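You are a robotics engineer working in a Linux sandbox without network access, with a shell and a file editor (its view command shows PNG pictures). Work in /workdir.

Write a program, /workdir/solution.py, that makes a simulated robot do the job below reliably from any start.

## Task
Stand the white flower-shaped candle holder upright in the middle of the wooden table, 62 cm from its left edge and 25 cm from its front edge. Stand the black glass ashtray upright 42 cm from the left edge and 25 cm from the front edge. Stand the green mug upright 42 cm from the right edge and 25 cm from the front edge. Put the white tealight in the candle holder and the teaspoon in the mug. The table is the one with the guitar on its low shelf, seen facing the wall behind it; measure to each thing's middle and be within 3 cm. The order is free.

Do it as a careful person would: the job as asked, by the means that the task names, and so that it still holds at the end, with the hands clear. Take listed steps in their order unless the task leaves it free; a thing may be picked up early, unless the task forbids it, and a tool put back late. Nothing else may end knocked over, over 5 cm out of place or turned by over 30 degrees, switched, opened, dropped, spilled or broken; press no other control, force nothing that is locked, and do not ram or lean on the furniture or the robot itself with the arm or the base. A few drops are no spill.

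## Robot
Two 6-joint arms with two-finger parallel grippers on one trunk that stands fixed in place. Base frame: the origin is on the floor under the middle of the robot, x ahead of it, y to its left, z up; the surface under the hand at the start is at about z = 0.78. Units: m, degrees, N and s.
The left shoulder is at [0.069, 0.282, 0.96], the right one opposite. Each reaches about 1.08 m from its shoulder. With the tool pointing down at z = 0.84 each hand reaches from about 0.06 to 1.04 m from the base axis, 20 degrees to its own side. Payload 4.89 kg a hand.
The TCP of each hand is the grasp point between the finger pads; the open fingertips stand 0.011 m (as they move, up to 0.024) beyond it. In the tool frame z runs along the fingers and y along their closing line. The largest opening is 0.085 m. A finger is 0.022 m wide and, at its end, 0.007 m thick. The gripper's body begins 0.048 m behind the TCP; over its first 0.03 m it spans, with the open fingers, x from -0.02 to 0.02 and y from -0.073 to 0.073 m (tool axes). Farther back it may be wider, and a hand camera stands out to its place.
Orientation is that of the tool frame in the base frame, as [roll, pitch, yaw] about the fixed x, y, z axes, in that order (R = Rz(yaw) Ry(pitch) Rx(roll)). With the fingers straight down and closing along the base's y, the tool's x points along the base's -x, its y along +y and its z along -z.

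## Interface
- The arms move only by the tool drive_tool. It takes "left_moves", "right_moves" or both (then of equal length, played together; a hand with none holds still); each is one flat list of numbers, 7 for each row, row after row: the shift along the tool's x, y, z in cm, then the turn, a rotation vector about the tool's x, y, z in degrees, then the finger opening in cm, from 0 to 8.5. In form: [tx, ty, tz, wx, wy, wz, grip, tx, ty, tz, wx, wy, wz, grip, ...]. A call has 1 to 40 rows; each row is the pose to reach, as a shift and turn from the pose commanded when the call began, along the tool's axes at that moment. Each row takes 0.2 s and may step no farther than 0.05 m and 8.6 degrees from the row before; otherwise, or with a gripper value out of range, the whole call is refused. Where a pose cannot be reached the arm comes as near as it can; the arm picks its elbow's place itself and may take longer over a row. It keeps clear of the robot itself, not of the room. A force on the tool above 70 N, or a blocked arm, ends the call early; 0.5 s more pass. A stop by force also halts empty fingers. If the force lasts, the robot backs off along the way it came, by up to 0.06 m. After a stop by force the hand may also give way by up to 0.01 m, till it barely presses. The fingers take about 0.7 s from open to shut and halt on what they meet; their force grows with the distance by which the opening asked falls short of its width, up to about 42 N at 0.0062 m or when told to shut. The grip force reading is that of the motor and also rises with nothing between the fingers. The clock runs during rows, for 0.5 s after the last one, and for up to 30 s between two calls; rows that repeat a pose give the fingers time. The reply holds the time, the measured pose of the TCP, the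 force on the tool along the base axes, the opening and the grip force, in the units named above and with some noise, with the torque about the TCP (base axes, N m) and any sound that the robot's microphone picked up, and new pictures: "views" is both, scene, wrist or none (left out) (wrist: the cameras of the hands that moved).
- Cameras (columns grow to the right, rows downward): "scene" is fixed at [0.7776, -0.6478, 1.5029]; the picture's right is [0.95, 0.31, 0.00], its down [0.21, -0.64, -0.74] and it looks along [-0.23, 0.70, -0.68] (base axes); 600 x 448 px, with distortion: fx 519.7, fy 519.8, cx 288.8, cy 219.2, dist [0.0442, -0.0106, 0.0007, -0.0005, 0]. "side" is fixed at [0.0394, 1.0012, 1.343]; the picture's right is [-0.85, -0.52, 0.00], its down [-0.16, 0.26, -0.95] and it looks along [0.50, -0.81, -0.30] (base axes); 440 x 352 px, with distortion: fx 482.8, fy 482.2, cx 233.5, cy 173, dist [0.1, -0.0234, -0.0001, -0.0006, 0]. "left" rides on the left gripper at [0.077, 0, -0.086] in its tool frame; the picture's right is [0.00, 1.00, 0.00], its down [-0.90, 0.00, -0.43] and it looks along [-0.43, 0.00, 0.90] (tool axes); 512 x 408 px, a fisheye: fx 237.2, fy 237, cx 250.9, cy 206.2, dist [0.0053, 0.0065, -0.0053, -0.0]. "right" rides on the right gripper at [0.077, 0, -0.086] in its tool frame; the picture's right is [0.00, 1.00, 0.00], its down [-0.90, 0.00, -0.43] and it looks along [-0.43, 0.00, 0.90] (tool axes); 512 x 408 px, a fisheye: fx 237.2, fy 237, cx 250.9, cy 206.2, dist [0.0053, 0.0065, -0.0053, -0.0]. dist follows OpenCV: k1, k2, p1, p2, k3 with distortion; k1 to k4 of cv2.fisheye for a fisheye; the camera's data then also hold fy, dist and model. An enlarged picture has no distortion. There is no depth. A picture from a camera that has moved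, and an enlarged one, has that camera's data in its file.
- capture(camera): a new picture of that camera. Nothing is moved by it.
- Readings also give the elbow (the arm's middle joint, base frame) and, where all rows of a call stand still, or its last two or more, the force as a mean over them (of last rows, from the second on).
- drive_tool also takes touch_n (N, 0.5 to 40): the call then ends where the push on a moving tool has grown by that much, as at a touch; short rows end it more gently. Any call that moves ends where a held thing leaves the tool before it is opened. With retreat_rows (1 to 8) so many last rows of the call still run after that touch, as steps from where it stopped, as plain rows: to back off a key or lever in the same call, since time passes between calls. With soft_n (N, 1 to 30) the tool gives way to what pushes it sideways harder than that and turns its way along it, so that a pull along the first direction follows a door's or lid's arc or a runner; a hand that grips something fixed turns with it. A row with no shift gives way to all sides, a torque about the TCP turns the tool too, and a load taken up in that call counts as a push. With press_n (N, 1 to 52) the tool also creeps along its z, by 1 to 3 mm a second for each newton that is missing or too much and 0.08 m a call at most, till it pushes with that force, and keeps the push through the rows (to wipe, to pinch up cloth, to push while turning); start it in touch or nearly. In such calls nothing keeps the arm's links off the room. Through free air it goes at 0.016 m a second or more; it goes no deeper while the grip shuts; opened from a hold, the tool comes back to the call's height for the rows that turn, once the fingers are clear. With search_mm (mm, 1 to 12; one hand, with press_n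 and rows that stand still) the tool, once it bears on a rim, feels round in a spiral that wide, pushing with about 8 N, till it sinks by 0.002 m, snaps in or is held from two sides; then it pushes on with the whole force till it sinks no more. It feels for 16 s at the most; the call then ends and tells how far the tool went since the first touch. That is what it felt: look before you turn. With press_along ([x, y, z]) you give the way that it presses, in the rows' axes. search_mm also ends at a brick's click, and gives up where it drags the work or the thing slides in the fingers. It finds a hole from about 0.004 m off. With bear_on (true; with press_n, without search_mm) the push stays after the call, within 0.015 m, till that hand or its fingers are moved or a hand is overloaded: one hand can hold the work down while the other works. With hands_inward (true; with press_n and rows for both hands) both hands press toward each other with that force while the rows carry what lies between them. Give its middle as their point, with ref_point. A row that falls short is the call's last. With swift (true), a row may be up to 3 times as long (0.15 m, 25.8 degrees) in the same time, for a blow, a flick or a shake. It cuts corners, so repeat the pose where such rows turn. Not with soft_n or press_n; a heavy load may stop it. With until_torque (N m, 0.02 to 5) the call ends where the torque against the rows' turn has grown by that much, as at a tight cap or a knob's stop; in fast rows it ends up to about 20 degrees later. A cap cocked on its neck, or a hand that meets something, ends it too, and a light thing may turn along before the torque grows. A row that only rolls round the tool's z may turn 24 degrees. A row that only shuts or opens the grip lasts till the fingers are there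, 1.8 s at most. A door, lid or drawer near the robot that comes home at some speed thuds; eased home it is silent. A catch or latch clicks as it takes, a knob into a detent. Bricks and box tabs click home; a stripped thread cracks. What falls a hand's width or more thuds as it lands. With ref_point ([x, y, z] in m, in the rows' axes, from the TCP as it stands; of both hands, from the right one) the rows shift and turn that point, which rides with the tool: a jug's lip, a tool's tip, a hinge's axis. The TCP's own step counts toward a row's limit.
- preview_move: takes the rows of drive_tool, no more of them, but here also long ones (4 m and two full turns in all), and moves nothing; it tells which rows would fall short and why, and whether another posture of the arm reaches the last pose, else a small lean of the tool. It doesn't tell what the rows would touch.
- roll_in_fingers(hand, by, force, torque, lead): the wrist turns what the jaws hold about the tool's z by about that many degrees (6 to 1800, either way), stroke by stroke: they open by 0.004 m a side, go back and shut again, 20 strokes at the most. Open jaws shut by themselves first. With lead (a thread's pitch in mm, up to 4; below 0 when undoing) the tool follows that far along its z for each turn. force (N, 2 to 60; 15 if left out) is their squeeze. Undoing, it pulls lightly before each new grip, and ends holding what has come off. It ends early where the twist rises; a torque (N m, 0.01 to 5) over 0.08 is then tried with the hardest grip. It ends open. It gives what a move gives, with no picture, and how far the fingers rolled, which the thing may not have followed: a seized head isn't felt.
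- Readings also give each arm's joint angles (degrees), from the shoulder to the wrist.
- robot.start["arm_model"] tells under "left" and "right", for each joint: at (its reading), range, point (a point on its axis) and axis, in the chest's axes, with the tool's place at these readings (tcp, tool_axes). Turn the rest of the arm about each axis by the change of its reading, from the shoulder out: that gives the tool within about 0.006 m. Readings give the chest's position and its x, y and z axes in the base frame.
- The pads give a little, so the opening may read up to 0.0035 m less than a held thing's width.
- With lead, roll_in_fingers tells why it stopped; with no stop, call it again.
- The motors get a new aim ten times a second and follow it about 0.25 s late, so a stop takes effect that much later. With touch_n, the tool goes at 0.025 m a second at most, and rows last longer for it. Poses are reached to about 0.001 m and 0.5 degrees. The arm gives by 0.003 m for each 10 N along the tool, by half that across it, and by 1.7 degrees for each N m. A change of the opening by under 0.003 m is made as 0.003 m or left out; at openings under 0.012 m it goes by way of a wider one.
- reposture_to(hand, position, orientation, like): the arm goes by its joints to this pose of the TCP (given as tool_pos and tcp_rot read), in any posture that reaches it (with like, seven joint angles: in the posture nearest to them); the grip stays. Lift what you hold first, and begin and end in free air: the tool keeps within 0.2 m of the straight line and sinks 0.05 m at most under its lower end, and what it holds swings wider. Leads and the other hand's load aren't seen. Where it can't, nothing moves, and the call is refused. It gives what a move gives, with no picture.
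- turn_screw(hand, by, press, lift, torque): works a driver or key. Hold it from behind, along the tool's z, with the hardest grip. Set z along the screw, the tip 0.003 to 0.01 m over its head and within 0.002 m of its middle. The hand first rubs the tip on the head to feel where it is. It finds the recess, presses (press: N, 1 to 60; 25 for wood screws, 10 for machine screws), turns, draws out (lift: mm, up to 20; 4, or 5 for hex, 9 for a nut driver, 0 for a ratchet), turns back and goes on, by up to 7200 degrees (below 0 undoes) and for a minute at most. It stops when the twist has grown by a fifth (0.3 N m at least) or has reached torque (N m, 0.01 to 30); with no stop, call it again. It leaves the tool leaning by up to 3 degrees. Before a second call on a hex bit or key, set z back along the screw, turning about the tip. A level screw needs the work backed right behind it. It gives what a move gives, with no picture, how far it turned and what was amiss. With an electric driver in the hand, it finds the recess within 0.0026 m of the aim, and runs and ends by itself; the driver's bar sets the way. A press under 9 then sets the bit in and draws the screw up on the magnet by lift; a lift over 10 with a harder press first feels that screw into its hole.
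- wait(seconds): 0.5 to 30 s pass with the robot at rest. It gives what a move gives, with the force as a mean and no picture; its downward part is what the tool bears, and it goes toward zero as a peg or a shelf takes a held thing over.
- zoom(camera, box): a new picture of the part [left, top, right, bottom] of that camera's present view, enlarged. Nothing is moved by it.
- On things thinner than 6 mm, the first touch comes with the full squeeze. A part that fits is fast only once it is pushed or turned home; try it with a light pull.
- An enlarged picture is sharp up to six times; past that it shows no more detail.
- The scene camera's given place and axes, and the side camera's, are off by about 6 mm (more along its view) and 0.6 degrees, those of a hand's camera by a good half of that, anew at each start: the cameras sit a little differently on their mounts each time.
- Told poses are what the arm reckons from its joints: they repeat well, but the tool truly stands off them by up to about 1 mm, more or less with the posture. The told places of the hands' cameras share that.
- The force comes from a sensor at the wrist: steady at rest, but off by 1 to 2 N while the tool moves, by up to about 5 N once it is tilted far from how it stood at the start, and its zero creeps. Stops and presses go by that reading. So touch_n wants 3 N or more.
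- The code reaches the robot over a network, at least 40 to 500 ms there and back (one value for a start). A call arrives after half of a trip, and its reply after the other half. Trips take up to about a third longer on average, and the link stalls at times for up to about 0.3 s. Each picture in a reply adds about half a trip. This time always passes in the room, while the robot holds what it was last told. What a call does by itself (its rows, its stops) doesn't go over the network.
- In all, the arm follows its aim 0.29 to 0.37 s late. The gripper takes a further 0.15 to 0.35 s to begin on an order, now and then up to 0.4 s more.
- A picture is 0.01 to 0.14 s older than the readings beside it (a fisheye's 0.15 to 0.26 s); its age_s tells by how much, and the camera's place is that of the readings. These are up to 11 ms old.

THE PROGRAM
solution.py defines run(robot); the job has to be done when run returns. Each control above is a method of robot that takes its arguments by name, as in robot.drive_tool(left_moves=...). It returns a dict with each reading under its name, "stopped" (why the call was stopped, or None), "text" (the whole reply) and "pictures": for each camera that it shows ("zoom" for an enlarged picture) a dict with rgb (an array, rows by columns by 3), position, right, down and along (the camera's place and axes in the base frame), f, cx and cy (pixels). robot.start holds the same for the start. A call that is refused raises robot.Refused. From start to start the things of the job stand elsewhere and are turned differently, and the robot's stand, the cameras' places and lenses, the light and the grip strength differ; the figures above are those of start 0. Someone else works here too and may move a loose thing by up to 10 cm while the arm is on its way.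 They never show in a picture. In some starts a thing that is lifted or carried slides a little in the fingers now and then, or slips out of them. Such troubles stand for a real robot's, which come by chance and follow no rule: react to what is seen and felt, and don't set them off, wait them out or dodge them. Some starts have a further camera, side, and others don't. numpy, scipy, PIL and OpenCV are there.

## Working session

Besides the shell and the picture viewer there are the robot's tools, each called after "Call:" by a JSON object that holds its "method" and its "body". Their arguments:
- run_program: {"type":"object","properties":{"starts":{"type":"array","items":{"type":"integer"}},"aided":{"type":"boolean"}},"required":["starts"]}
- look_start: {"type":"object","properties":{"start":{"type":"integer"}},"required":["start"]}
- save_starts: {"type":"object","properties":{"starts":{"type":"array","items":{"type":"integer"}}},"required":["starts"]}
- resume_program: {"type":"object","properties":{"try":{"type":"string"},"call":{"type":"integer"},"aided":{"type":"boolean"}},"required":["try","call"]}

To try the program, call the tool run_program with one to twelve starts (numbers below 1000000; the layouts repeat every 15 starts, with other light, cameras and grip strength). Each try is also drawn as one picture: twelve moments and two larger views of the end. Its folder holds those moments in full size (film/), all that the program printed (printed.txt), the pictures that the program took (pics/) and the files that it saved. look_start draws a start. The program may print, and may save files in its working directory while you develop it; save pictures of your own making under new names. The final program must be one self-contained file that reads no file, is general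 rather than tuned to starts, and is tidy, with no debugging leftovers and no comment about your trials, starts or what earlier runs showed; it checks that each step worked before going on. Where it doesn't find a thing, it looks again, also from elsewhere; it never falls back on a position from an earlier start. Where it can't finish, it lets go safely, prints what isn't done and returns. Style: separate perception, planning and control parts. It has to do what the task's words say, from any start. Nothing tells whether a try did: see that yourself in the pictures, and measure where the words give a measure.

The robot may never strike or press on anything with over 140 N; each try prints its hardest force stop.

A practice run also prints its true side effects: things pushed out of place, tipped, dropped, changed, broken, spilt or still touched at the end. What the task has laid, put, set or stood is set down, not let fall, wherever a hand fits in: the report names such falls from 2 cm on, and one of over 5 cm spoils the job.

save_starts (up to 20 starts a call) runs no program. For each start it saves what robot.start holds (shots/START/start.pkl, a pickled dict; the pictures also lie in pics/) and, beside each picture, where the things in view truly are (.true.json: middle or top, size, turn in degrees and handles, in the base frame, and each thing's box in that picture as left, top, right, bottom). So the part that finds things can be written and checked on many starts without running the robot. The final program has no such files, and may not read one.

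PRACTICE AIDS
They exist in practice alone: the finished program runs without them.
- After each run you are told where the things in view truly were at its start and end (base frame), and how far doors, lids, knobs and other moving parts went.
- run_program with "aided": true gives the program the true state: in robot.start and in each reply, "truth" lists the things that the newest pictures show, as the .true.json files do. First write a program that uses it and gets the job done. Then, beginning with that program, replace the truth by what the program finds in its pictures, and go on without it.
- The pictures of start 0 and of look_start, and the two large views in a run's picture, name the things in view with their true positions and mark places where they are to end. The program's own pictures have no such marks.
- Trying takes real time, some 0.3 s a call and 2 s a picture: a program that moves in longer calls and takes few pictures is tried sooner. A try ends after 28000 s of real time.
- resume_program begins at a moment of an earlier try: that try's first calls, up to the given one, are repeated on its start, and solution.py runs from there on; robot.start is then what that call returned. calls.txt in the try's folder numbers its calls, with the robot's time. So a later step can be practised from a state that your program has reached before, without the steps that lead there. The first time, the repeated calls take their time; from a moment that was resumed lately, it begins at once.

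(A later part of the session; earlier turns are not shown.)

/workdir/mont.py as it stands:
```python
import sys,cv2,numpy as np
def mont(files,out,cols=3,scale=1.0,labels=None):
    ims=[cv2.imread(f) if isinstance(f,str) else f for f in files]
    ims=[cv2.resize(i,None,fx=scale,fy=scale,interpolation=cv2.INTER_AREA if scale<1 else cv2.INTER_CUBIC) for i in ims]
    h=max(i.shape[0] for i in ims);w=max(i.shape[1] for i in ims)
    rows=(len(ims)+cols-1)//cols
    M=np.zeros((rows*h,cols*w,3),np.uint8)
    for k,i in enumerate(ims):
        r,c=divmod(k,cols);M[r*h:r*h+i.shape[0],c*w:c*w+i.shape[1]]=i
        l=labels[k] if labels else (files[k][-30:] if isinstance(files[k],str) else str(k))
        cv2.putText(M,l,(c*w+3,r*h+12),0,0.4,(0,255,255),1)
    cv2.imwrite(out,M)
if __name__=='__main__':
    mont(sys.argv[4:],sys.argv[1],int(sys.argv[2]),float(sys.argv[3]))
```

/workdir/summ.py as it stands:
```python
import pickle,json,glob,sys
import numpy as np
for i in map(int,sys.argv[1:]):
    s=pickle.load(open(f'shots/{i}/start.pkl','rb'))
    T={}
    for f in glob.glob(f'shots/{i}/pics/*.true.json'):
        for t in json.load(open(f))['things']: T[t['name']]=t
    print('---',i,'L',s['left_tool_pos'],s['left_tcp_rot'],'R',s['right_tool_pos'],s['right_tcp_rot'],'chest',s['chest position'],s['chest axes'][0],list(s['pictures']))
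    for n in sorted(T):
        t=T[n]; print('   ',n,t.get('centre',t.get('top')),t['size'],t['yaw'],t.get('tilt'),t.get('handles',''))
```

View /workdir/v/a.png

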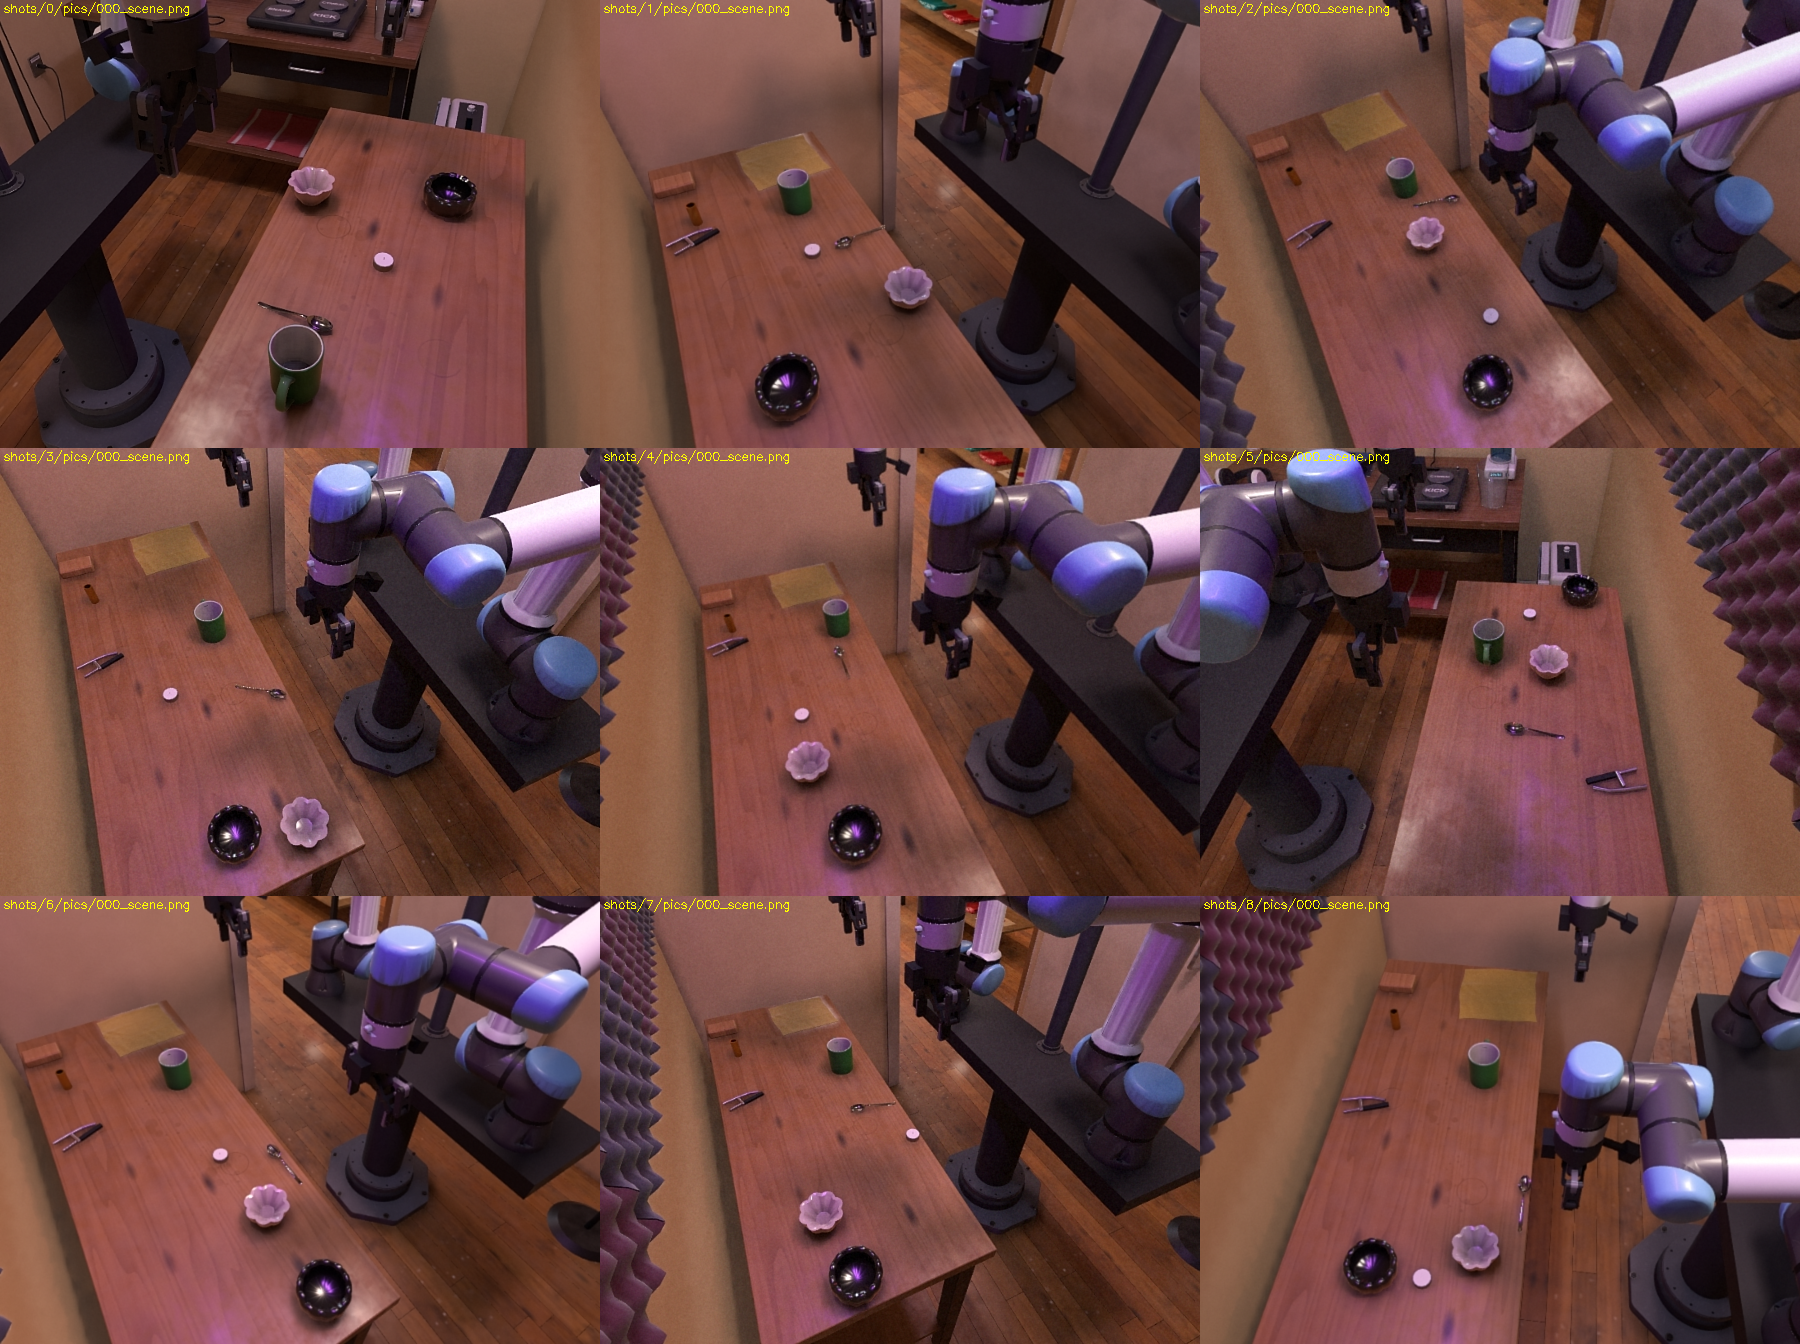

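View /workdir/v/b.png

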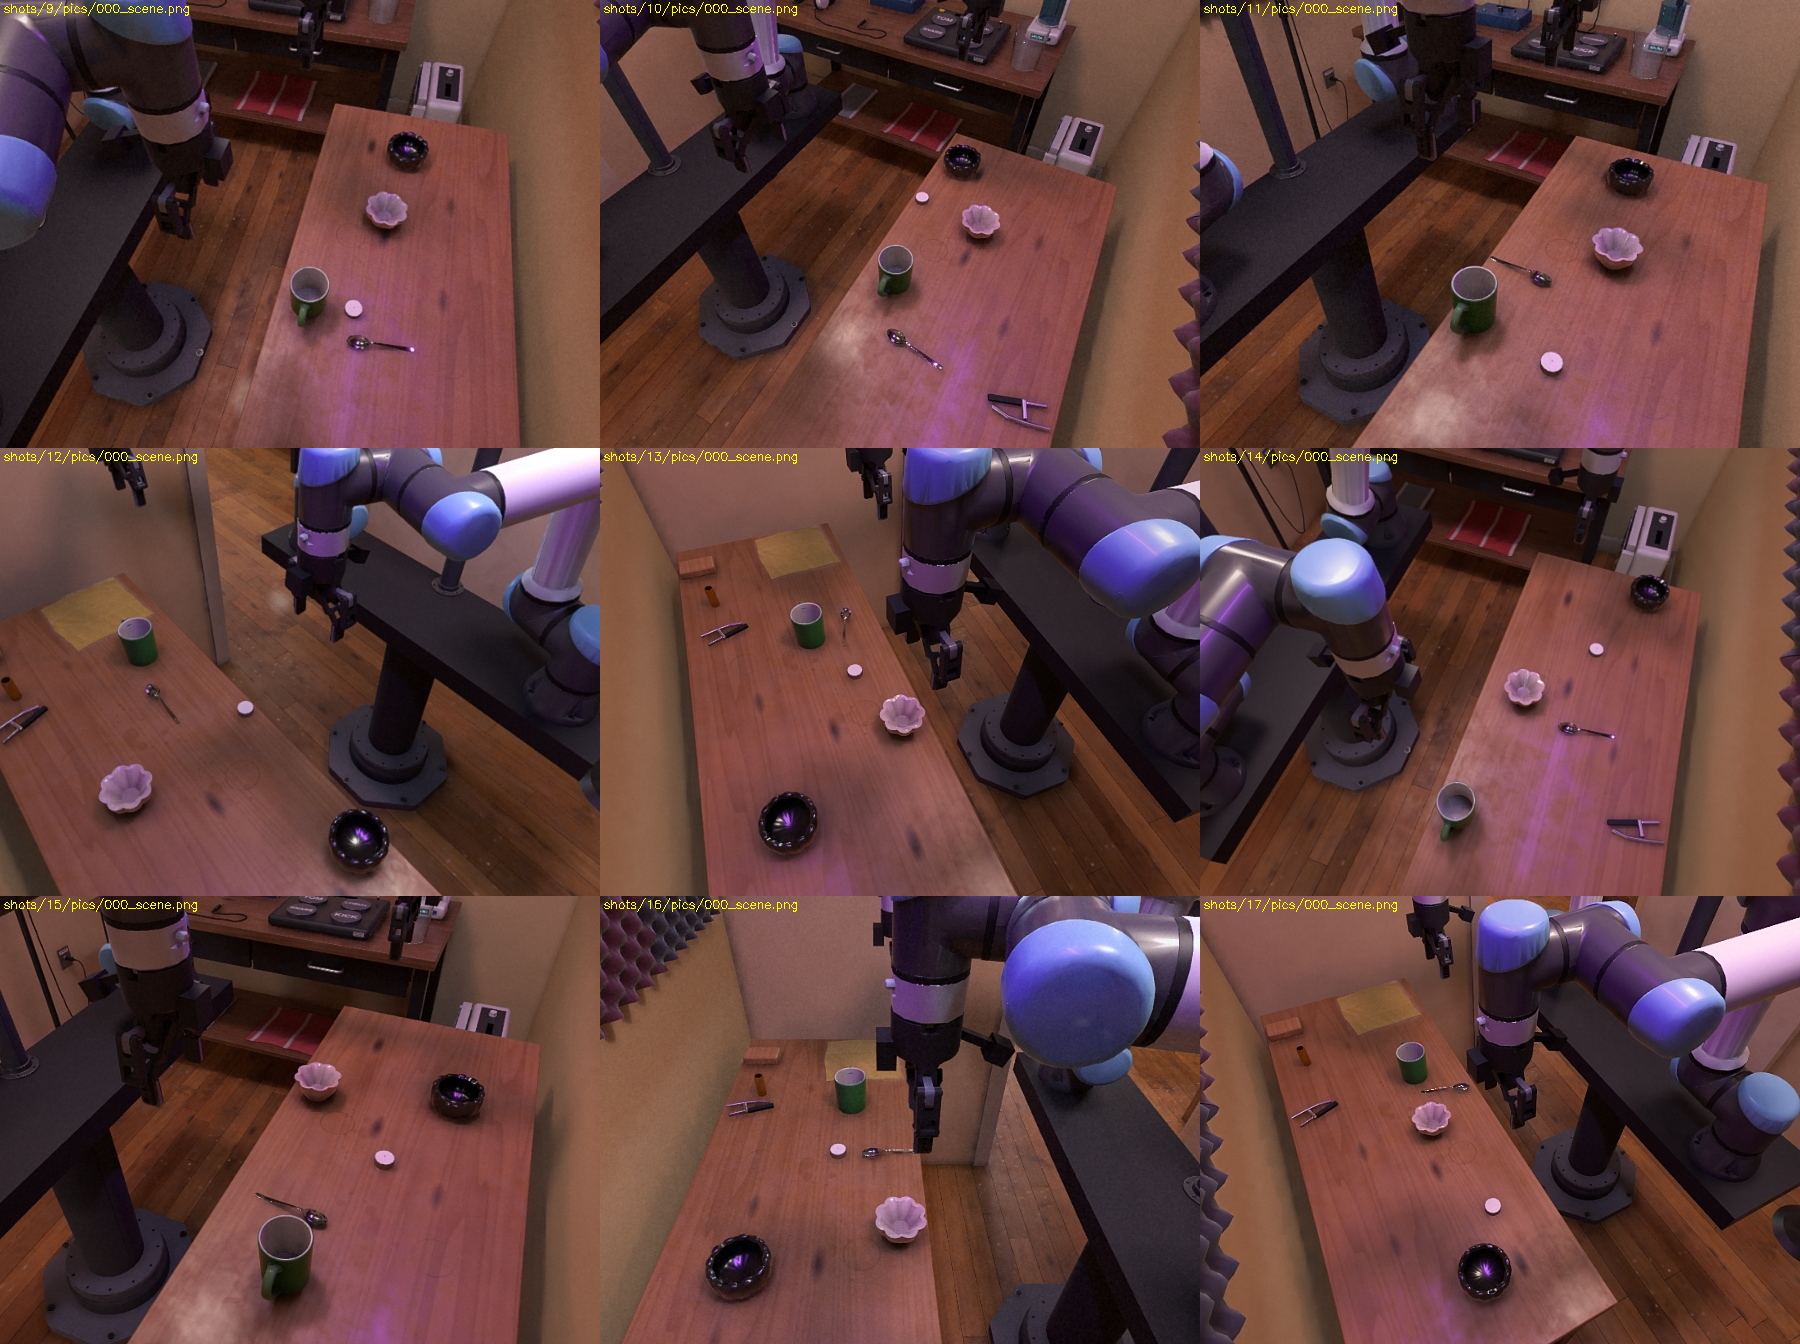

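```bash
cd /workdir; sed -i "s/t\['size'\],t\['yaw'\]/t.get('size'),t.get('yaw')/" summ.py; python3 summ.py $(seq 12 19); cat shots/12/pics/000_scene.true.json
python3 mont.py v/a.png 4 0.9 $(for i in 0 1 2 3 4 5 6 7; do echo shots/$i/pics/000_left.png shots/$i/pics/000_right.png; done)
python3 mont.py v/b.png 4 1 $(for i in 0 1 2 3 4 5 6 7 8 9 10 11; do echo shots/$i/pics/000_side.png; done)
```

```text
--- 12 L [0.5449, 0.1285, 1.1085] [-180.0, 0.0, 180.0] R [0.6151, -0.394, 1.1513] [-179.8, 0.0, 180.0] chest [-0.0, -0.0, 0.9601] [1.0, -0.0002, 0.0] ['scene', 'right', 'left', 'side']
    glass ashtray [0.645, 0.369, 0.802] [0.101, 0.096, 0.045] -144.0 0 
    guitar table [0.84, -0.05, 0.78] [1.21, 0.46] -90.0 None 
    mug [0.714, -0.335, 0.827] [0.116, 0.078, 0.095] -90.0 0 [[0.714, -0.389, 0.835]]
    polishing cloth [0.732, -0.552, 0.781] None None None 
    tealight holder [0.917, 0.024, 0.805] [0.086, 0.082, 0.05] 103.0 0 
    teaspoon [0.753, -0.147, 0.787] [0.14, 0.029, 0.014] -91.0 0 [[0.753, -0.128, 0.787]]
    unlit tealight [0.618, -0.013, 0.787] [0.038, 0.037, 0.015] -140.0 0 
--- 13 L [0.6195, 0.2855, 1.1417] [-179.9, 0.1, 180.0] R [0.53, -0.1826, 1.1106] [180.0, 0.0, 179.9] chest [0.0001, 0.0001, 0.9599] [1.0, -0.0002, 0.0] ['scene', 'right', 'left', 'side']
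    glass ashtray [0.882, 0.312, 0.802] [0.101, 0.096, 0.045] 18.0 0 
    guitar table [0.79, -0.05, 0.78] [1.21, 0.46] -90.0 None 
    mug [0.729, -0.171, 0.827] [0.116, 0.078, 0.095] -90.0 0 [[0.729, -0.225, 0.835]]
    tealight holder [0.603, 0.178, 0.805] [0.086, 0.082, 0.05] 98.0 0 
    teaspoon [0.634, -0.163, 0.787] [0.14, 0.029, 0.014] -111.0 0 [[0.641, -0.145, 0.787]]
    unlit tealight [0.656, -0.002, 0.787] [0.038, 0.037, 0.015] -131.0 0 
--- 14 L [0.6701, 0.3218, 1.0932] [180.0, 0.0, -180.0] R [0.4959, -0.2611, 1.1819] [180.0, 0.0, 180.0] chest [0.0, -0.0001, 0.9601] [1.0, -0.0002, 0.0] ['scene', 'right', 'left', 'side']
    glass ashtray [0.887, 0.448, 0.802] [0.101, 0.096, 0.045] -170.0 0 
    guitar table [0.79, -0.1, 0.78] [1.21, 0.46] -90.0 None 
    mug [0.595, -0.314, 0.827] [0.116, 0.078, 0.095] -90.0 0 [[0.595, -0.368, 0.835]]
    tealight holder [0.645, 0.024, 0.805] [0.086, 0.082, 0.05] 89.0 0 
    teaspoon [0.82, -0.018, 0.787] [0.14, 0.029, 0.014] -171.0 0 [[0.839, -0.015, 0.787]]
    unlit tealight [0.79, 0.219, 0.787] [0.038, 0.037, 0.015] -20.0 0 
--- 15 L [0.6636, 0.2968, 1.0889] [-180.0, 0.0, -180.0] R [0.5076, -0.2383, 1.1196] [-180.0, 0.0, 180.0] chest [-0.0, 0.0002, 0.9598] [1.0, -0.0002, 0.0] ['scene', 'right', 'left', 'side']
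    glass ashtray [0.831, 0.261, 0.802] [0.101, 0.096, 0.045] -152.0 0 
    guitar table [0.74, -0.05, 0.78] [1.21, 0.46] -90.0 None 
    mug [0.653, -0.26, 0.827] [0.116, 0.078, 0.095] -90.0 0 [[0.653, -0.314, 0.835]]
    tealight holder [0.551, 0.185, 0.805] [0.086, 0.082, 0.05] -86.0 0 
    teaspoon [0.613, -0.125, 0.787] [0.14, 0.029, 0.014] -7.0 0 [[0.594, -0.123, 0.787]]
    unlit tealight [0.735, 0.044, 0.787] [0.038, 0.037, 0.015] -110.0 0 
--- 16 L [0.536, 0.1641, 1.1477] [180.0, 0.0, 180.0] R [0.5402, -0.3497, 1.1074] [-179.9, 0.1, 180.0] chest [-0.0, -0.0, 0.96] [1.0, -0.0002, 0.0] ['scene', 'right', 'left', 'side']
    glass ashtray [0.829, 0.152, 0.802] [0.101, 0.096, 0.045] -147.0 0 
    guitar table [0.74, -0.05, 0.78] [1.21, 0.46] -90.0 None 
    mug [0.656, -0.342, 0.827] [0.116, 0.078, 0.095] -90.0 0 [[0.656, -0.396, 0.835]]
    polishing cloth [0.632, -0.552, 0.781] None None None 
    tealight holder [0.547, 0.073, 0.805] [0.086, 0.082, 0.05] -135.0 0 
    teaspoon [0.555, -0.144, 0.787] [0.14, 0.029, 0.014] 5.0 0 [[0.536, -0.146, 0.787]]
    unlit tealight [0.68, -0.147, 0.787] [0.038, 0.037, 0.015] 30.0 0 
--- 17 L [0.6056, 0.2825, 1.1462] [180.0, 0.0, 180.0] R [0.5246, -0.1971, 1.1052] [179.9, 0.0, 180.0] chest [0.0002, -0.0001, 0.96] [1.0, -0.0002, 0.0] ['scene', 'right', 'left', 'side']
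    glass ashtray [0.705, 0.412, 0.802] [0.101, 0.096, 0.045] -129.0 0 
    guitar table [0.74, -0.05, 0.78] [1.21, 0.46] -90.0 None 
    mug [0.632, -0.207, 0.827] [0.116, 0.078, 0.095] -90.0 0 [[0.632, -0.261, 0.835]]
    tealight holder [0.657, 0.014, 0.805] [0.086, 0.082, 0.05] 139.0 0 
    teaspoon [0.575, -0.097, 0.787] [0.14, 0.029, 0.014] 160.0 0 [[0.593, -0.104, 0.787]]
    unlit tealight [0.621, 0.286, 0.787] [0.038, 0.037, 0.015] -123.0 0 
--- 18 L [0.5324, 0.3642, 1.1315] [-180.0, 0.0, -180.0] R [0.5362, -0.163, 1.1595] [-179.9, 0.0, 180.0] chest [0.0, -0.0001, 0.96] [1.0, 0.0, 0.0] ['scene', 'right', 'left', 'side']
    glass ashtray [0.78, 0.407, 0.802] [0.101, 0.096, 0.045] -3.0 0 
    guitar table [0.79, -0.1, 0.78] [1.21, 0.46] -90.0 None 
    mug [0.657, -0.172, 0.827] [0.116, 0.078, 0.095] -90.0 0 [[0.657, -0.226, 0.835]]
    tealight holder [0.645, 0.447, 0.805] [0.086, 0.082, 0.05] 11.0 0 
    teaspoon [0.605, 0.089, 0.787] [0.14, 0.029, 0.014] 141.0 0 [[0.62, 0.077, 0.787]]
    unlit tealight [0.821, 0.011, 0.787] [0.038, 0.037, 0.015] 161.0 0 
--- 19 L [0.5207, 0.2077, 1.1449] [-180.0, 0.0, 179.9] R [0.5126, -0.2272, 1.186] [-180.0, 0.0, 179.9] chest [-0.0, 0.0, 0.96] [1.0, -0.0002, 0.0] ['scene', 'right', 'left', 'side']
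    glass ashtray [0.823, 0.333, 0.802] [0.101, 0.096, 0.045] 146.0 0 
    guitar table [0.84, -0.1, 0.78] [1.21, 0.46] -90.0 None 
    mug [0.683, -0.326, 0.827] [0.116, 0.078, 0.095] -90.0 0 [[0.683, -0.38, 0.835]]
    tealight holder [0.876, 0.151, 0.805] [0.086, 0.082, 0.05] -113.0 0 
    teaspoon [0.71, -0.162, 0.787] [0.14, 0.029, 0.014] -92.0 0 [[0.71, -0.143, 0.787]]
    unlit tealight [0.863, -0.009, 0.787] [0.038, 0.037, 0.015] -22.0 0 
{"time_s": 0.0, "things": [{"name": "tealight holder", "centre": [0.917, 0.024, 0.805], "size": [0.086, 0.082, 0.05], "yaw": 103.0, "tilt": 0, "foot_top_z": [0.78, 0.83], "box": [99, 316, 152, 366]}, {"name": "guitar table", "top": [0.84, -0.05, 0.78], "size": [1.21, 0.46], "yaw": -90.0}, {"name": "glass ashtray", "centre": [0.645, 0.369, 0.802], "size": [0.101, 0.096, 0.045], "yaw": -144.0, "tilt": 0, "foot_top_z": [0.78, 0.825], "box": [328, 361, 389, 426]}, {"name": "mug", "centre": [0.714, -0.335, 0.827], "size": [0.116, 0.078, 0.095], "yaw": -90.0, "tilt": 0, "foot_top_z": [0.78, 0.875], "handles": [[0.714, -0.389, 0.835]], "box": [117, 170, 158, 218]}, {"name": "unlit tealight", "centre": [0.618, -0.013, 0.787], "size": [0.038, 0.037, 0.015], "yaw": -140.0, "tilt": 0, "foot_top_z": [0.78, 0.795], "box": [237, 253, 254, 270]}, {"name": "teaspoon", "centre": [0.753, -0.147, 0.787], "size": [0.14, 0.029, 0.014], "yaw": -91.0, "tilt": 0, "foot_top_z": [0.78, 0.794], "handles": [[0.753, -0.128, 0.787]], "box": [146, 236, 180, 276]}, {"name": "polishing cloth", "centre": [0.732, -0.552, 0.781], "corners": [[0.845, -0.652, 0.781], [0.832, -0.435, 0.782], [0.612, -0.448, 0.781], [0.625, -0.665, 0.781]], "top_z": 0.783, "own_corners": [[0.612, -0.448, 0.781], [0.625, -0.665, 0.781], [0.845, -0.652, 0.781], [0.832, -0.435, 0.782]],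 "lies_open": 1.0, "box": [40, 129, 154, 204]}]}
```

View /workdir/v/a.png

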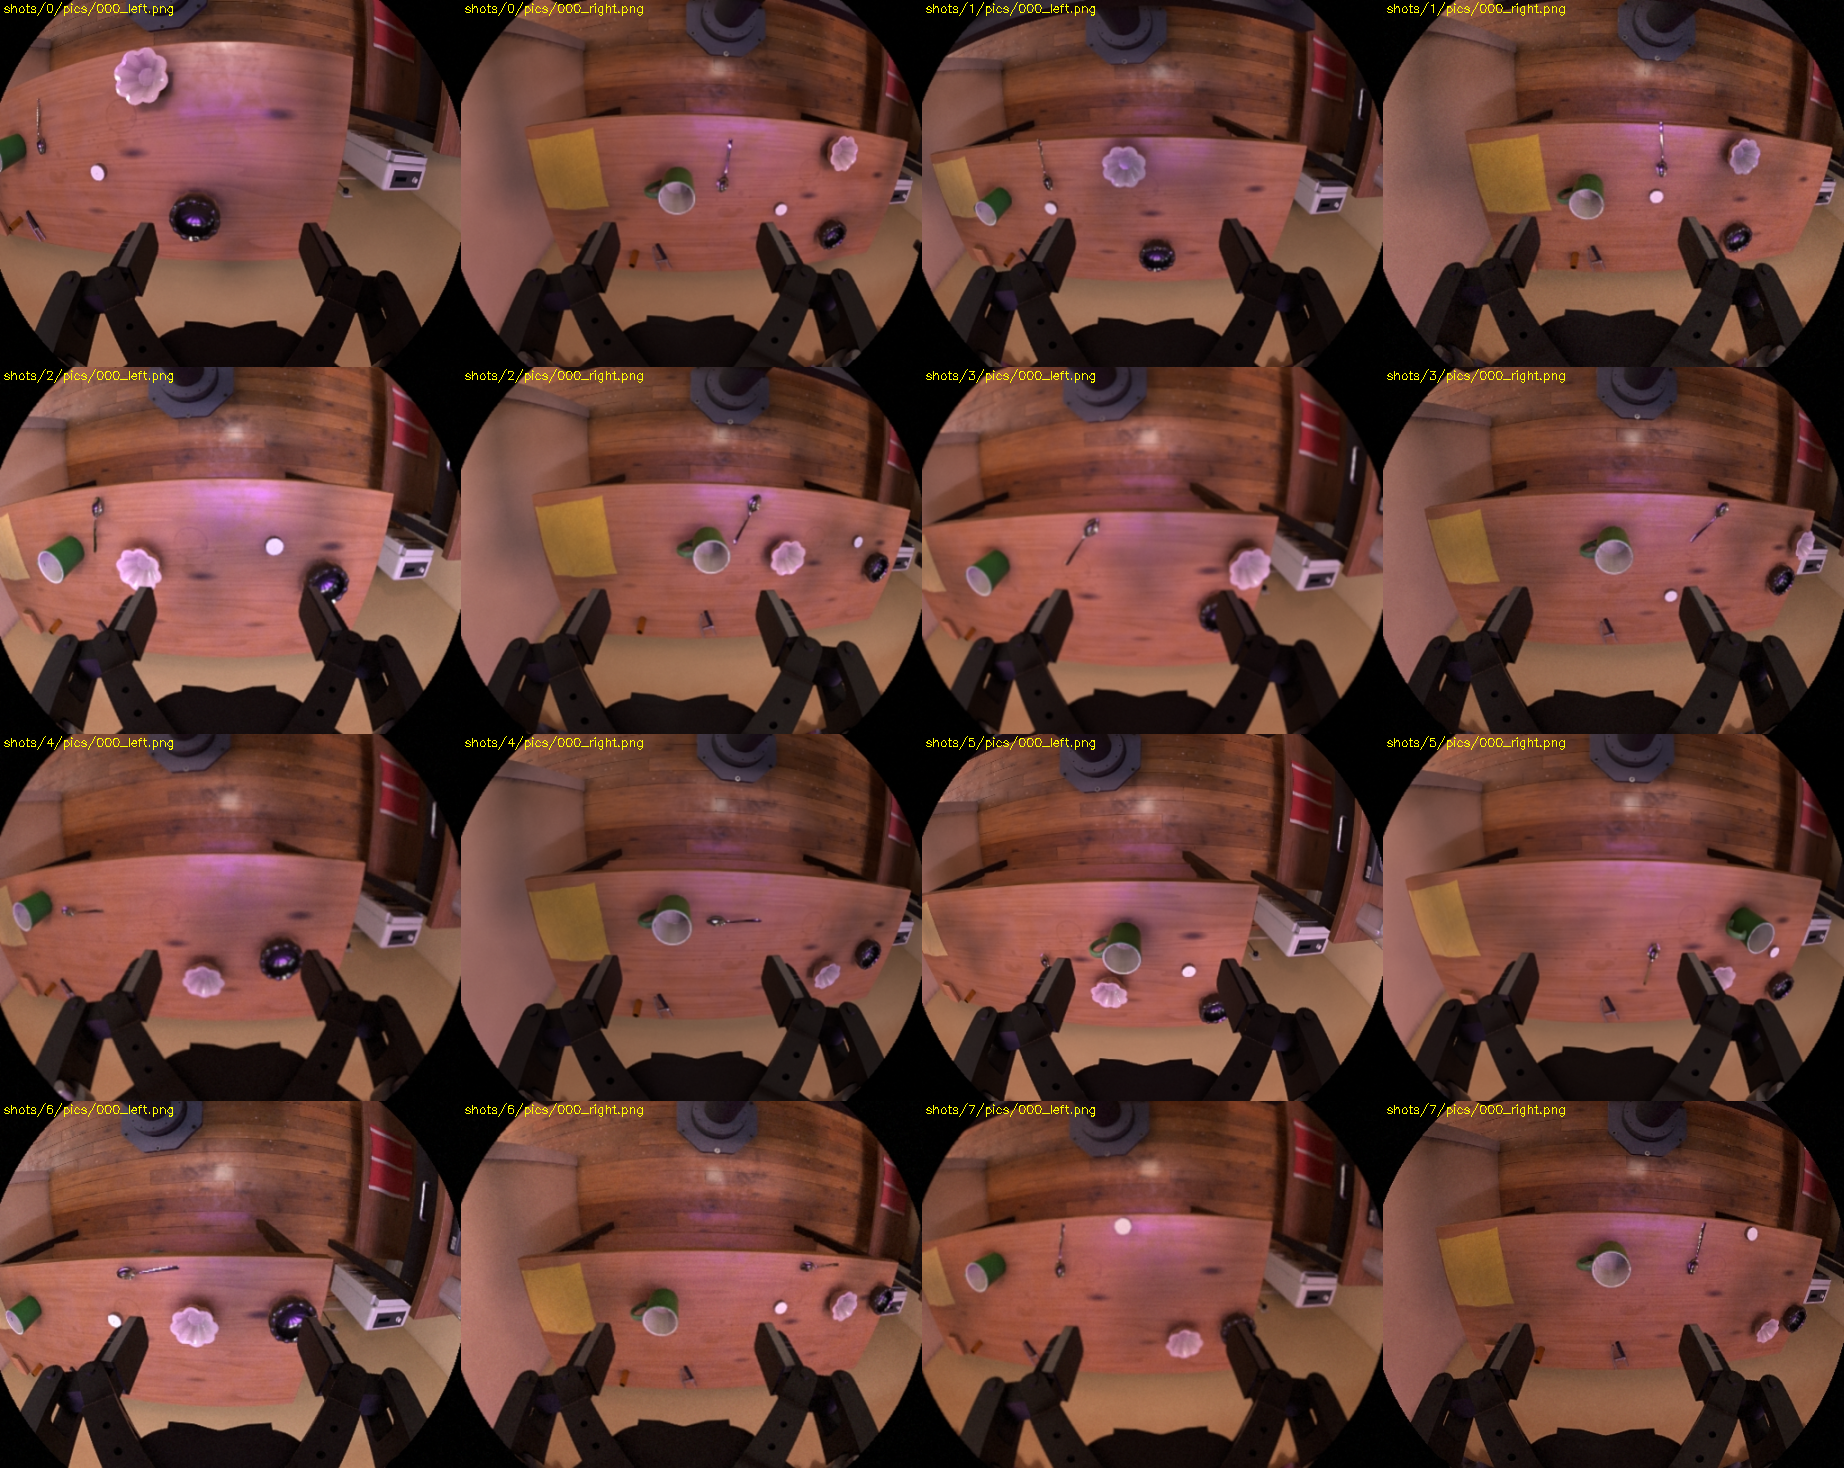

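View /workdir/v/b.png

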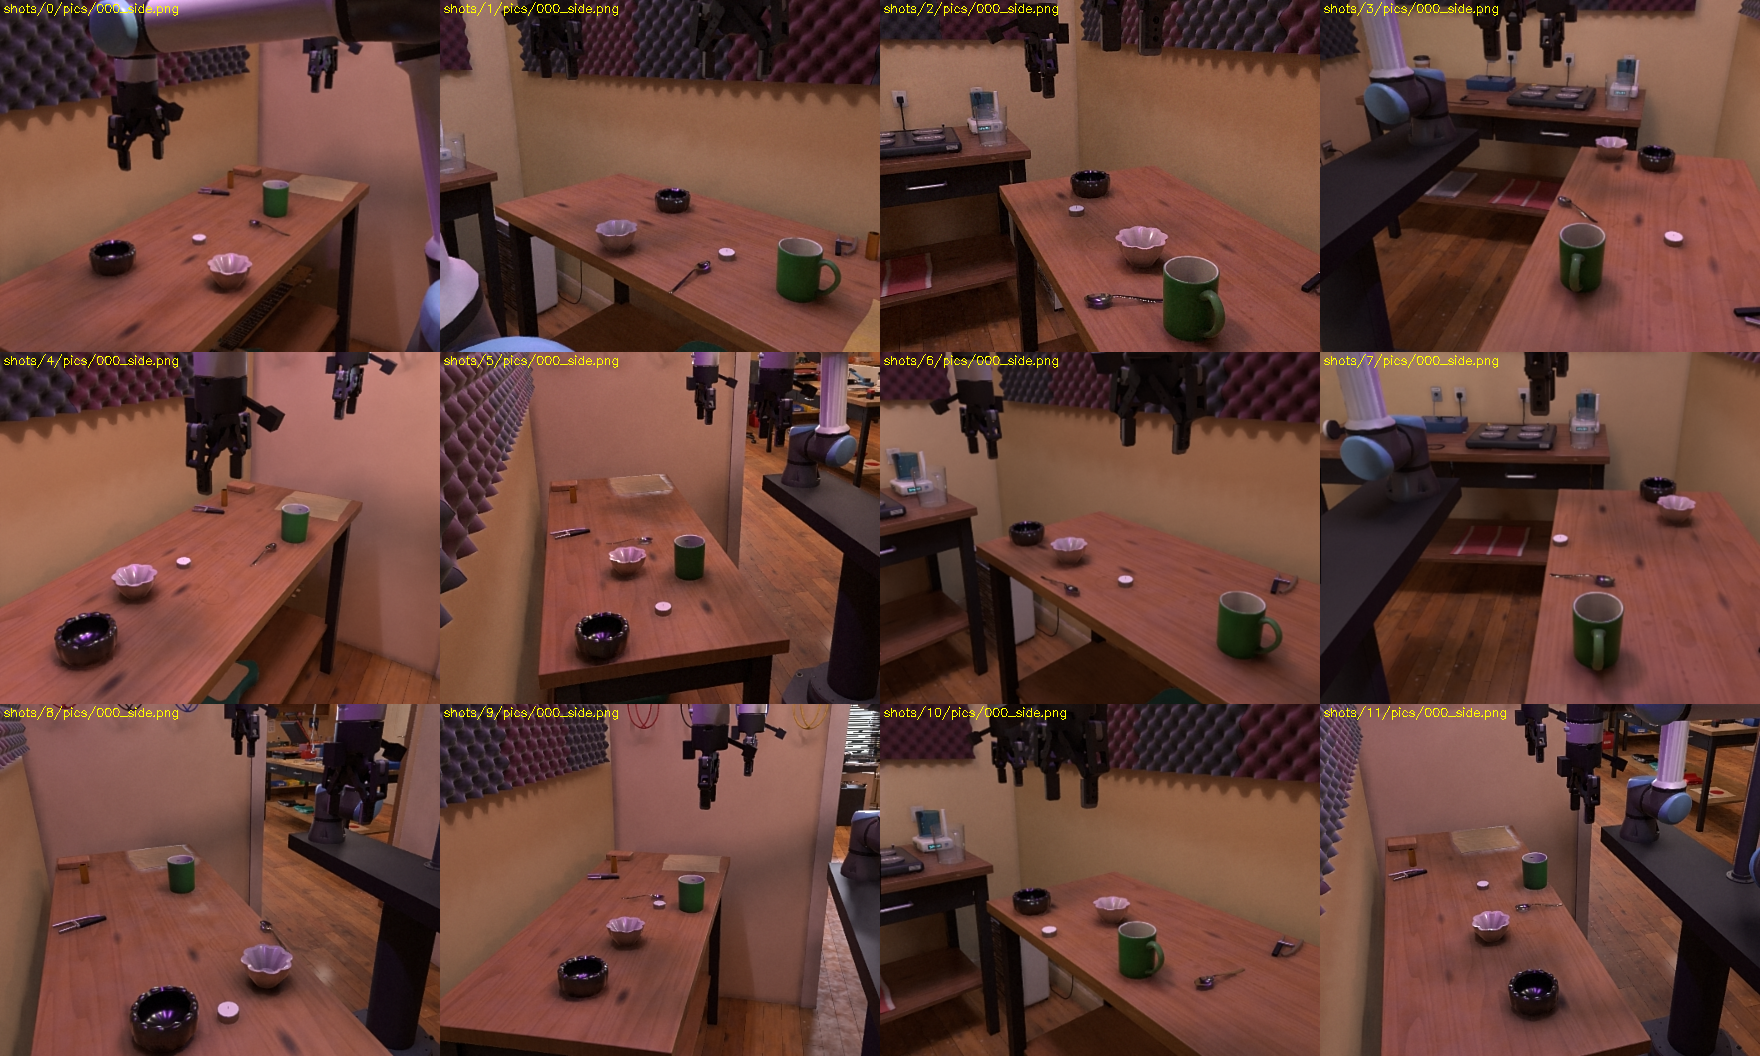

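```bash
cd /workdir; mkdir -p dev; cat > dev/lib0.py <<'E'
import numpy as np, cv2, pickle, time
from scipy.spatial.transform import Rotation as Rot
def rot_of(rpy): return Rot.from_euler('xyz',rpy,degrees=True).as_matrix()
def Rz(a): return Rot.from_euler('z',a,degrees=True).as_matrix()
def Ry(a): return Rot.from_euler('y',a,degrees=True).as_matrix()
def Rx(a): return Rot.from_euler('x',a,degrees=True).as_matrix()
DOWN=np.diag([-1.,1,-1])
CAM=np.array([0.077,0,-0.086]); ALONG=np.array([-0.43,0,0.903])
class B:
    def __init__(s,robot):
        s.r=robot; s.last=robot.start; s.grip={'left':8.5,'right':8.5}; s.truth={}; s.up(robot.start); s.log=[]
    def up(s,rep):
        if 'left_tool_pos' in rep: s.last=rep
        for t in rep.get('truth',[]) or []:
            if isinstance(t,dict): s.truth[t['name']]=t
        return rep
    def pose(s,h): return np.array(s.last[h+'_tool_pos']),rot_of(s.last[h+'_tcp_rot'])
    def rows(s,h,way,step=0.04,ang=8,grip=None):
        p0,R0=s.pose(h); rows=[]; pa,Ra=p0,R0
        g=s.grip[h] if grip is None else grip
        for p,R in way:
            p=np.array(p,float); R=Ra if R is None else R
            w=Rot.from_matrix(Ra.T@R).as_rotvec()
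            n=max(1,int(np.ceil(max(np.linalg.norm(p-pa)/step,np.degrees(np.linalg.norm(w))/ang))))
            for k in range(1,n+1):
                pk=pa+(p-pa)*k/n; Rk=Ra@Rot.from_rotvec(w*k/n).as_matrix()
                rows.append((pk,Rk,g))
            pa,Ra=p,R
        return rows
    def go(s,h,*way,step=0.04,ang=8,grip=None,hold=0,**kw):
        rows=s.rows(h,way,step,ang,grip); rows+= [rows[-1]]*hold
        if grip is not None: s.grip[h]=grip
        while rows:
            part,rows=rows[:40],rows[40:]
            p0,R0=s.pose(h); flat=[]
            for p,R,g in part:
                flat+=list(R0.T@(p-p0)*100)+list(Rot.from_matrix(R0.T@R).as_rotvec(degrees=True))+[g]
            rep=s.up(s.r.drive_tool(**{h+'_moves':[float(x) for x in flat]},**kw))
            if rep['stopped']: print('STOPPED',rep['stopped']); break
        return rep
    def fingers(s,h,g,hold=0,**kw):
        s.grip[h]=g
        return s.up(s.r.drive_tool(**{h+'_moves':[0,0,0,0,0,0,g]*(1+hold)},**kw))
    def show(s,h,tag=''):
        l=s.last; print(tag,'t',l['time'],'p',l[h+'_tool_pos'],l[h+'_tcp_rot'],'F',l[h+'_wrist_force'],'T',l[h+'_ft_torque'],'gap',l[h+'_finger_gap'],'gf',l[h+'_finger_force'],'stop',l['stopped'])
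    def cap(s,cam,tag=''):
        rep=s.up(s.r.capture(camera=cam)); p=rep['pictures'][cam]; s.log.append((tag,cam,p,{k:v for k,v in s.last.items() if k not in('pictures','arm_model')},dict(s.truth))); return p
    def zoom(s,cam,pic,P,half,tag=''):
        u,v=project(pic,np.array(P)[None])[0]; H,W=pic['rgb'].shape[:2]
        rep=s.up(s.r.zoom(camera=cam,box=[int(max(0,u-half)),int(max(0,v-half)),int(min(W,u+half)),int(min(H,v+half))])); p=rep['pictures']['zoom']
        s.log.append((tag,'zoom',p,{k:v for k,v in s.last.items() if k not in('pictures','arm_model')},dict(s.truth))); return p
    def save(s): pickle.dump(s.log,open('log.pkl','wb'))
def project(pic,P):
    d=np.asarray(P)-pic['position']; x,y,z=d@np.array(pic['right']),d@np.array(pic['down']),d@np.array(pic['along'])
    fy=pic.get('fy',pic['f']); m=pic.get('model'); k=pic.get('dist')
    if m=='fisheye':
        r=np.hypot(x,y)+1e-12; t=np.arctan2(r,z); td=t*(1+k[0]*t**2+k[1]*t**4+k[2]*t**6+k[3]*t**8); a,b=x/r*td,y/r*td
    else:
        a,b=x/z,y/z
        if k is not None:
            r2=a*a+b*b; g=1+k[0]*r2+k[1]*r2**2+k[4]*r2**3
            a,b=a*g+2*k[2]*a*b+k[3]*(r2+2*a*a),b*g+k[2]*(r2+2*b*b)+2*k[3]*a*b
    return np.stack([pic['f']*a+pic['cx'],fy*b+pic['cy']],-1)
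def look_pose(target,dist,R):
    "tcp position so that the hand camera with tool orientation R looks at target from dist"
    return np.array(target)-R@ALONG*dist-R@CAM
E
cat > dev/e1.py <<'E'
def run(robot):
    b=B(robot); print(robot.start.keys()); print(robot.start['truth'])
    T=b.truth
    hc=np.array(T['tealight holder']['centre']); ac=np.array(T['glass ashtray']['centre']); mc=np.array(T['mug']['centre'])+[0,0.019,0]
    sc=np.array(T['teaspoon']['centre']); tc=np.array(T['unlit tealight']['centre'])
    top=Ry(25.5)@DOWN
    print('along',top@ALONG)
    for h,name,c in (('left','holder',hc),('left','ash',ac),('left','tea',tc)):
        rep=b.go(h,(look_pose(c,0.25,top),top)); b.show(h,name)
        pic=b.cap(h,name+'_top'); z=b.zoom(h,pic,c,65,name+'_topz')
    print(rep['text']); print({k:(v if k!='rgb' else v.shape) for k,v in z.items()})
    # low views
    for name,c,yaw in (('ash',ac,0),('holder',hc,-20)):
        for el in (45,15):
            R=Rz(yaw)@Ry(25.5-(90-el))@DOWN
            R=R@Rz(0)
            p=look_pose(c,0.30,R)
            b.go('left',([b.pose('left')[0][0],b.pose('left')[0][1],1.0],None),([p[0],p[1],1.02],R),(p,R)); b.show('left',name+str(el))
            pic=b.cap('left',name+str(el)); b.zoom('left',pic,c,55,name+str(el)+'z')
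    b.go('left',([0.45,0.4,1.1],None),([0.45,0.4,1.1],DOWN))
    for h,name,c in (('right','mug',mc),('right','spoon',sc)):
        rep=b.go(h,(look_pose(c,0.27,top),top)); b.show(h,name)
        pic=b.cap(h,name+'_top'); z=b.zoom(h,pic,c,75,name+'_topz')
    pic=b.cap('side','side')
    for n,c in (('holder',hc),('ash',ac),('mug',mc),('spoon',sc)): b.zoom('side',pic,c,36,n+'_sidez')
    b.save()
E
cat dev/lib0.py dev/e1.py > solution.py; python3 - <<'E'
import sys; sys.path.insert(0,'/workdir/dev')
from lib0 import *
top=Ry(25.5)@DOWN; print(top@ALONG)
for el in (45,15):
    R=Ry(25.5-(90-el))@DOWN; print(R@ALONG, look_pose([0.831,0.261,0.802],0.3,R), look_pose([0.551,0.185,0.802],0.3,R))
E
```

```text
[-6.39848147e-04  0.00000000e+00 -1.00015428e+00]
[ 0.70676344  0.         -0.70766832] [0.72026175 0.261      0.95893646] [0.44026175 0.185      0.95893646]
[ 0.96590925  0.         -0.25947702] [0.65662964 0.261      0.88254183] [0.37662964 0.185      0.88254183]
```

Call:
{"method": "run_program", "body": {"starts": [0], "aided": true}}

```text
start 0: the program ran to its end; ended at 37 s after 33 calls; force stops 0; side effects: none; picture: runs/002_start0/film.png
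truly, at the start (base frame, m): tealight holder middle [0.551, 0.185, 0.805], turned -86.0 degrees; guitar table top [0.74, -0.05, 0.78], turned -90.0 degrees; glass ashtray middle [0.831, 0.261, 0.802], turned -152.0 degrees; mug middle [0.653, -0.26, 0.827], turned -90.0 degrees; unlit tealight middle [0.735, 0.044, 0.787], turned -110.0 degrees; teaspoon middle [0.613, -0.125, 0.787], turned -7.0 degrees
truly, at the end (base frame, m): tealight holder middle [0.551, 0.185, 0.805], turned -86.0 degrees; guitar table top [0.74, -0.05, 0.78], turned -90.0 degrees; glass ashtray middle [0.831, 0.261, 0.802], turned -152.0 degrees; mug middle [0.653, -0.26, 0.827], turned -90.0 degrees; unlit tealight middle [0.735, 0.044, 0.787], turned -110.0 degrees; teaspoon middle [0.613, -0.125, 0.787], turned -7.0 degrees; capo middle [0.916, -0.3, 0.785], turned -70.0 degrees; capo jaw middle [0.925, -0.318, 0.785], turned to -0.0 degrees (shut 0.0, open 28.0); guitar slide middle [0.9, -0.38, 0.81], turned -90.0 degrees
truly, parts that move: capo jaw turns from 0 (shut) to 28 (open) degrees: -0 at the start, -0 to -0 on the way, -0 at the end
: 0, 'foot_top_z': [0.78, 0.794], 'handles': [[0.594, -0.123, 0.787]]}]
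along [-6.39848147e-04  0.00000000e+00 -1.00015428e+00]
holder t 2.1 p [0.5834, 0.1845, 0.9443] [179.8, -25.3, -180.0] F [0.1, 0.0, -0.6] T [-0.01, -0.03, -0.07] gap 0.0853 gf 0.0 stop None
ash t 5.9 p [0.8207, 0.2499, 0.941] [-179.9, -25.3, 179.9] F [-0.1, -0.8, 0.2] T [0.05, -0.07, -0.11] gap 0.0853 gf 0.1 stop None
tea t 9.6 p [0.7741, 0.0795, 0.9277] [-179.9, -25.3, 179.9] F [-0.7, -1.0, -0.5] T [0.1, -0.12, -0.16] gap 0.0853 gf 0.1 stop None
time: 9.6
left_tool_pos: [0.7741, 0.0795, 0.9277]
left_tcp_rot: [-179.9, -25.3, 179.9]
left_wrist_force: [-0.7, -1.0, -0.5]
left_ft_torque: [0.1, -0.12, -0.16]
left_finger_gap: 0.0853
left_finger_force: 0.1
left_joint angles: [13.9, 73.3, 0.0, 1.1, 49.7, 84.0, 12.5]
left_elbow: [0.4529, 0.315, 1.082]
left hand out of reach, approached as far as the arm can: row 6 (row 6: joint 3 at its end (1 is at the shoulder); short by 0.036 m and 0.0 degrees)
right_tool_pos: [0.5147, -0.2217, 1.1781]
right_tcp_rot: [180.0, -0.1, 180.0]
right_wrist_force: [0.3, -0.6, 0.5]
right_ft_torque: [0.09, 0.04, 0.0]
right_finger_gap: 0.0853
right_finger_force: 0.1
right_joint angles: [7.9, -1.7, 0.0, 86.5, 84.8, 90.0, 7.9]
right_elbow: [0.047, -0.415, 1.385]
left joints allow a turn about the tool's z of: [180.0, -160.0]
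chest position: [0.0001, 0.0, 0.96]
chest axes: [[1.0, -0.0001, 0.0], [0.0001, 1.0, 0.0], [0.0, 0.0, 1.0]]
{'position': array([0.7415, 0.0795, 1.0378]), 'right': array([ 0.0011,  1.    , -0.0034]), 'down': array([ 1.    , -0.0011,  0.0028]), 'along': array([ 0.0028, -0.0034, -1.    ]), 'f': 855.5, 'cx': 393.2, 'cy': 285.8, 'age_s': 0.17, 'rgb': (512, 512, 3)}
ash45 t 12.2 p [0.7725, 0.0803, 0.9389] [-179.7, -25.0, 179.9] F [0.3, -0.4, -0.6] T [0.03, 0.01, -0.11] gap 0.0853 gf 0.0 stop None
ash15 t 14.8 p [0.7709, 0.0811, 0.949] [-179.6, -24.7, 179.9] F [-0.4, -0.6, -0.9] T [0.04, -0.05, -0.1] gap 0.0853 gf 0.0 stop None
holder45 t 17.4 p [0.7696, 0.0817, 0.9564] [-179.5, -24.6, -179.6] F [-0.8, -0.8, -1.0] T [0.06, -0.1, -0.12] gap 0.0853 gf 0.0 stop None
holder15 t 20.0 p [0.7687, 0.0826, 0.9668] [-179.2, -24.2, -179.7] F [-0.7, -0.7, -0.6] T [0.06, -0.11, -0.12] gap 0.0853 gf 0.0 stop None
mug t 28.4 p [0.6854, -0.24, 0.9861] [179.9, -25.5, -179.9] F [1.7, -0.9, 1.6] T [0.08, 0.14, -0.03] gap 0.0853 gf 0.0 stop None
spoon t 31.6 p [0.6453, -0.1261, 0.9463] [-179.9, -25.4, -179.9] F [1.3, -1.1, 1.3] T [0.11, 0.12, -0.03] gap 0.0853 gf 0.0 stop None
```

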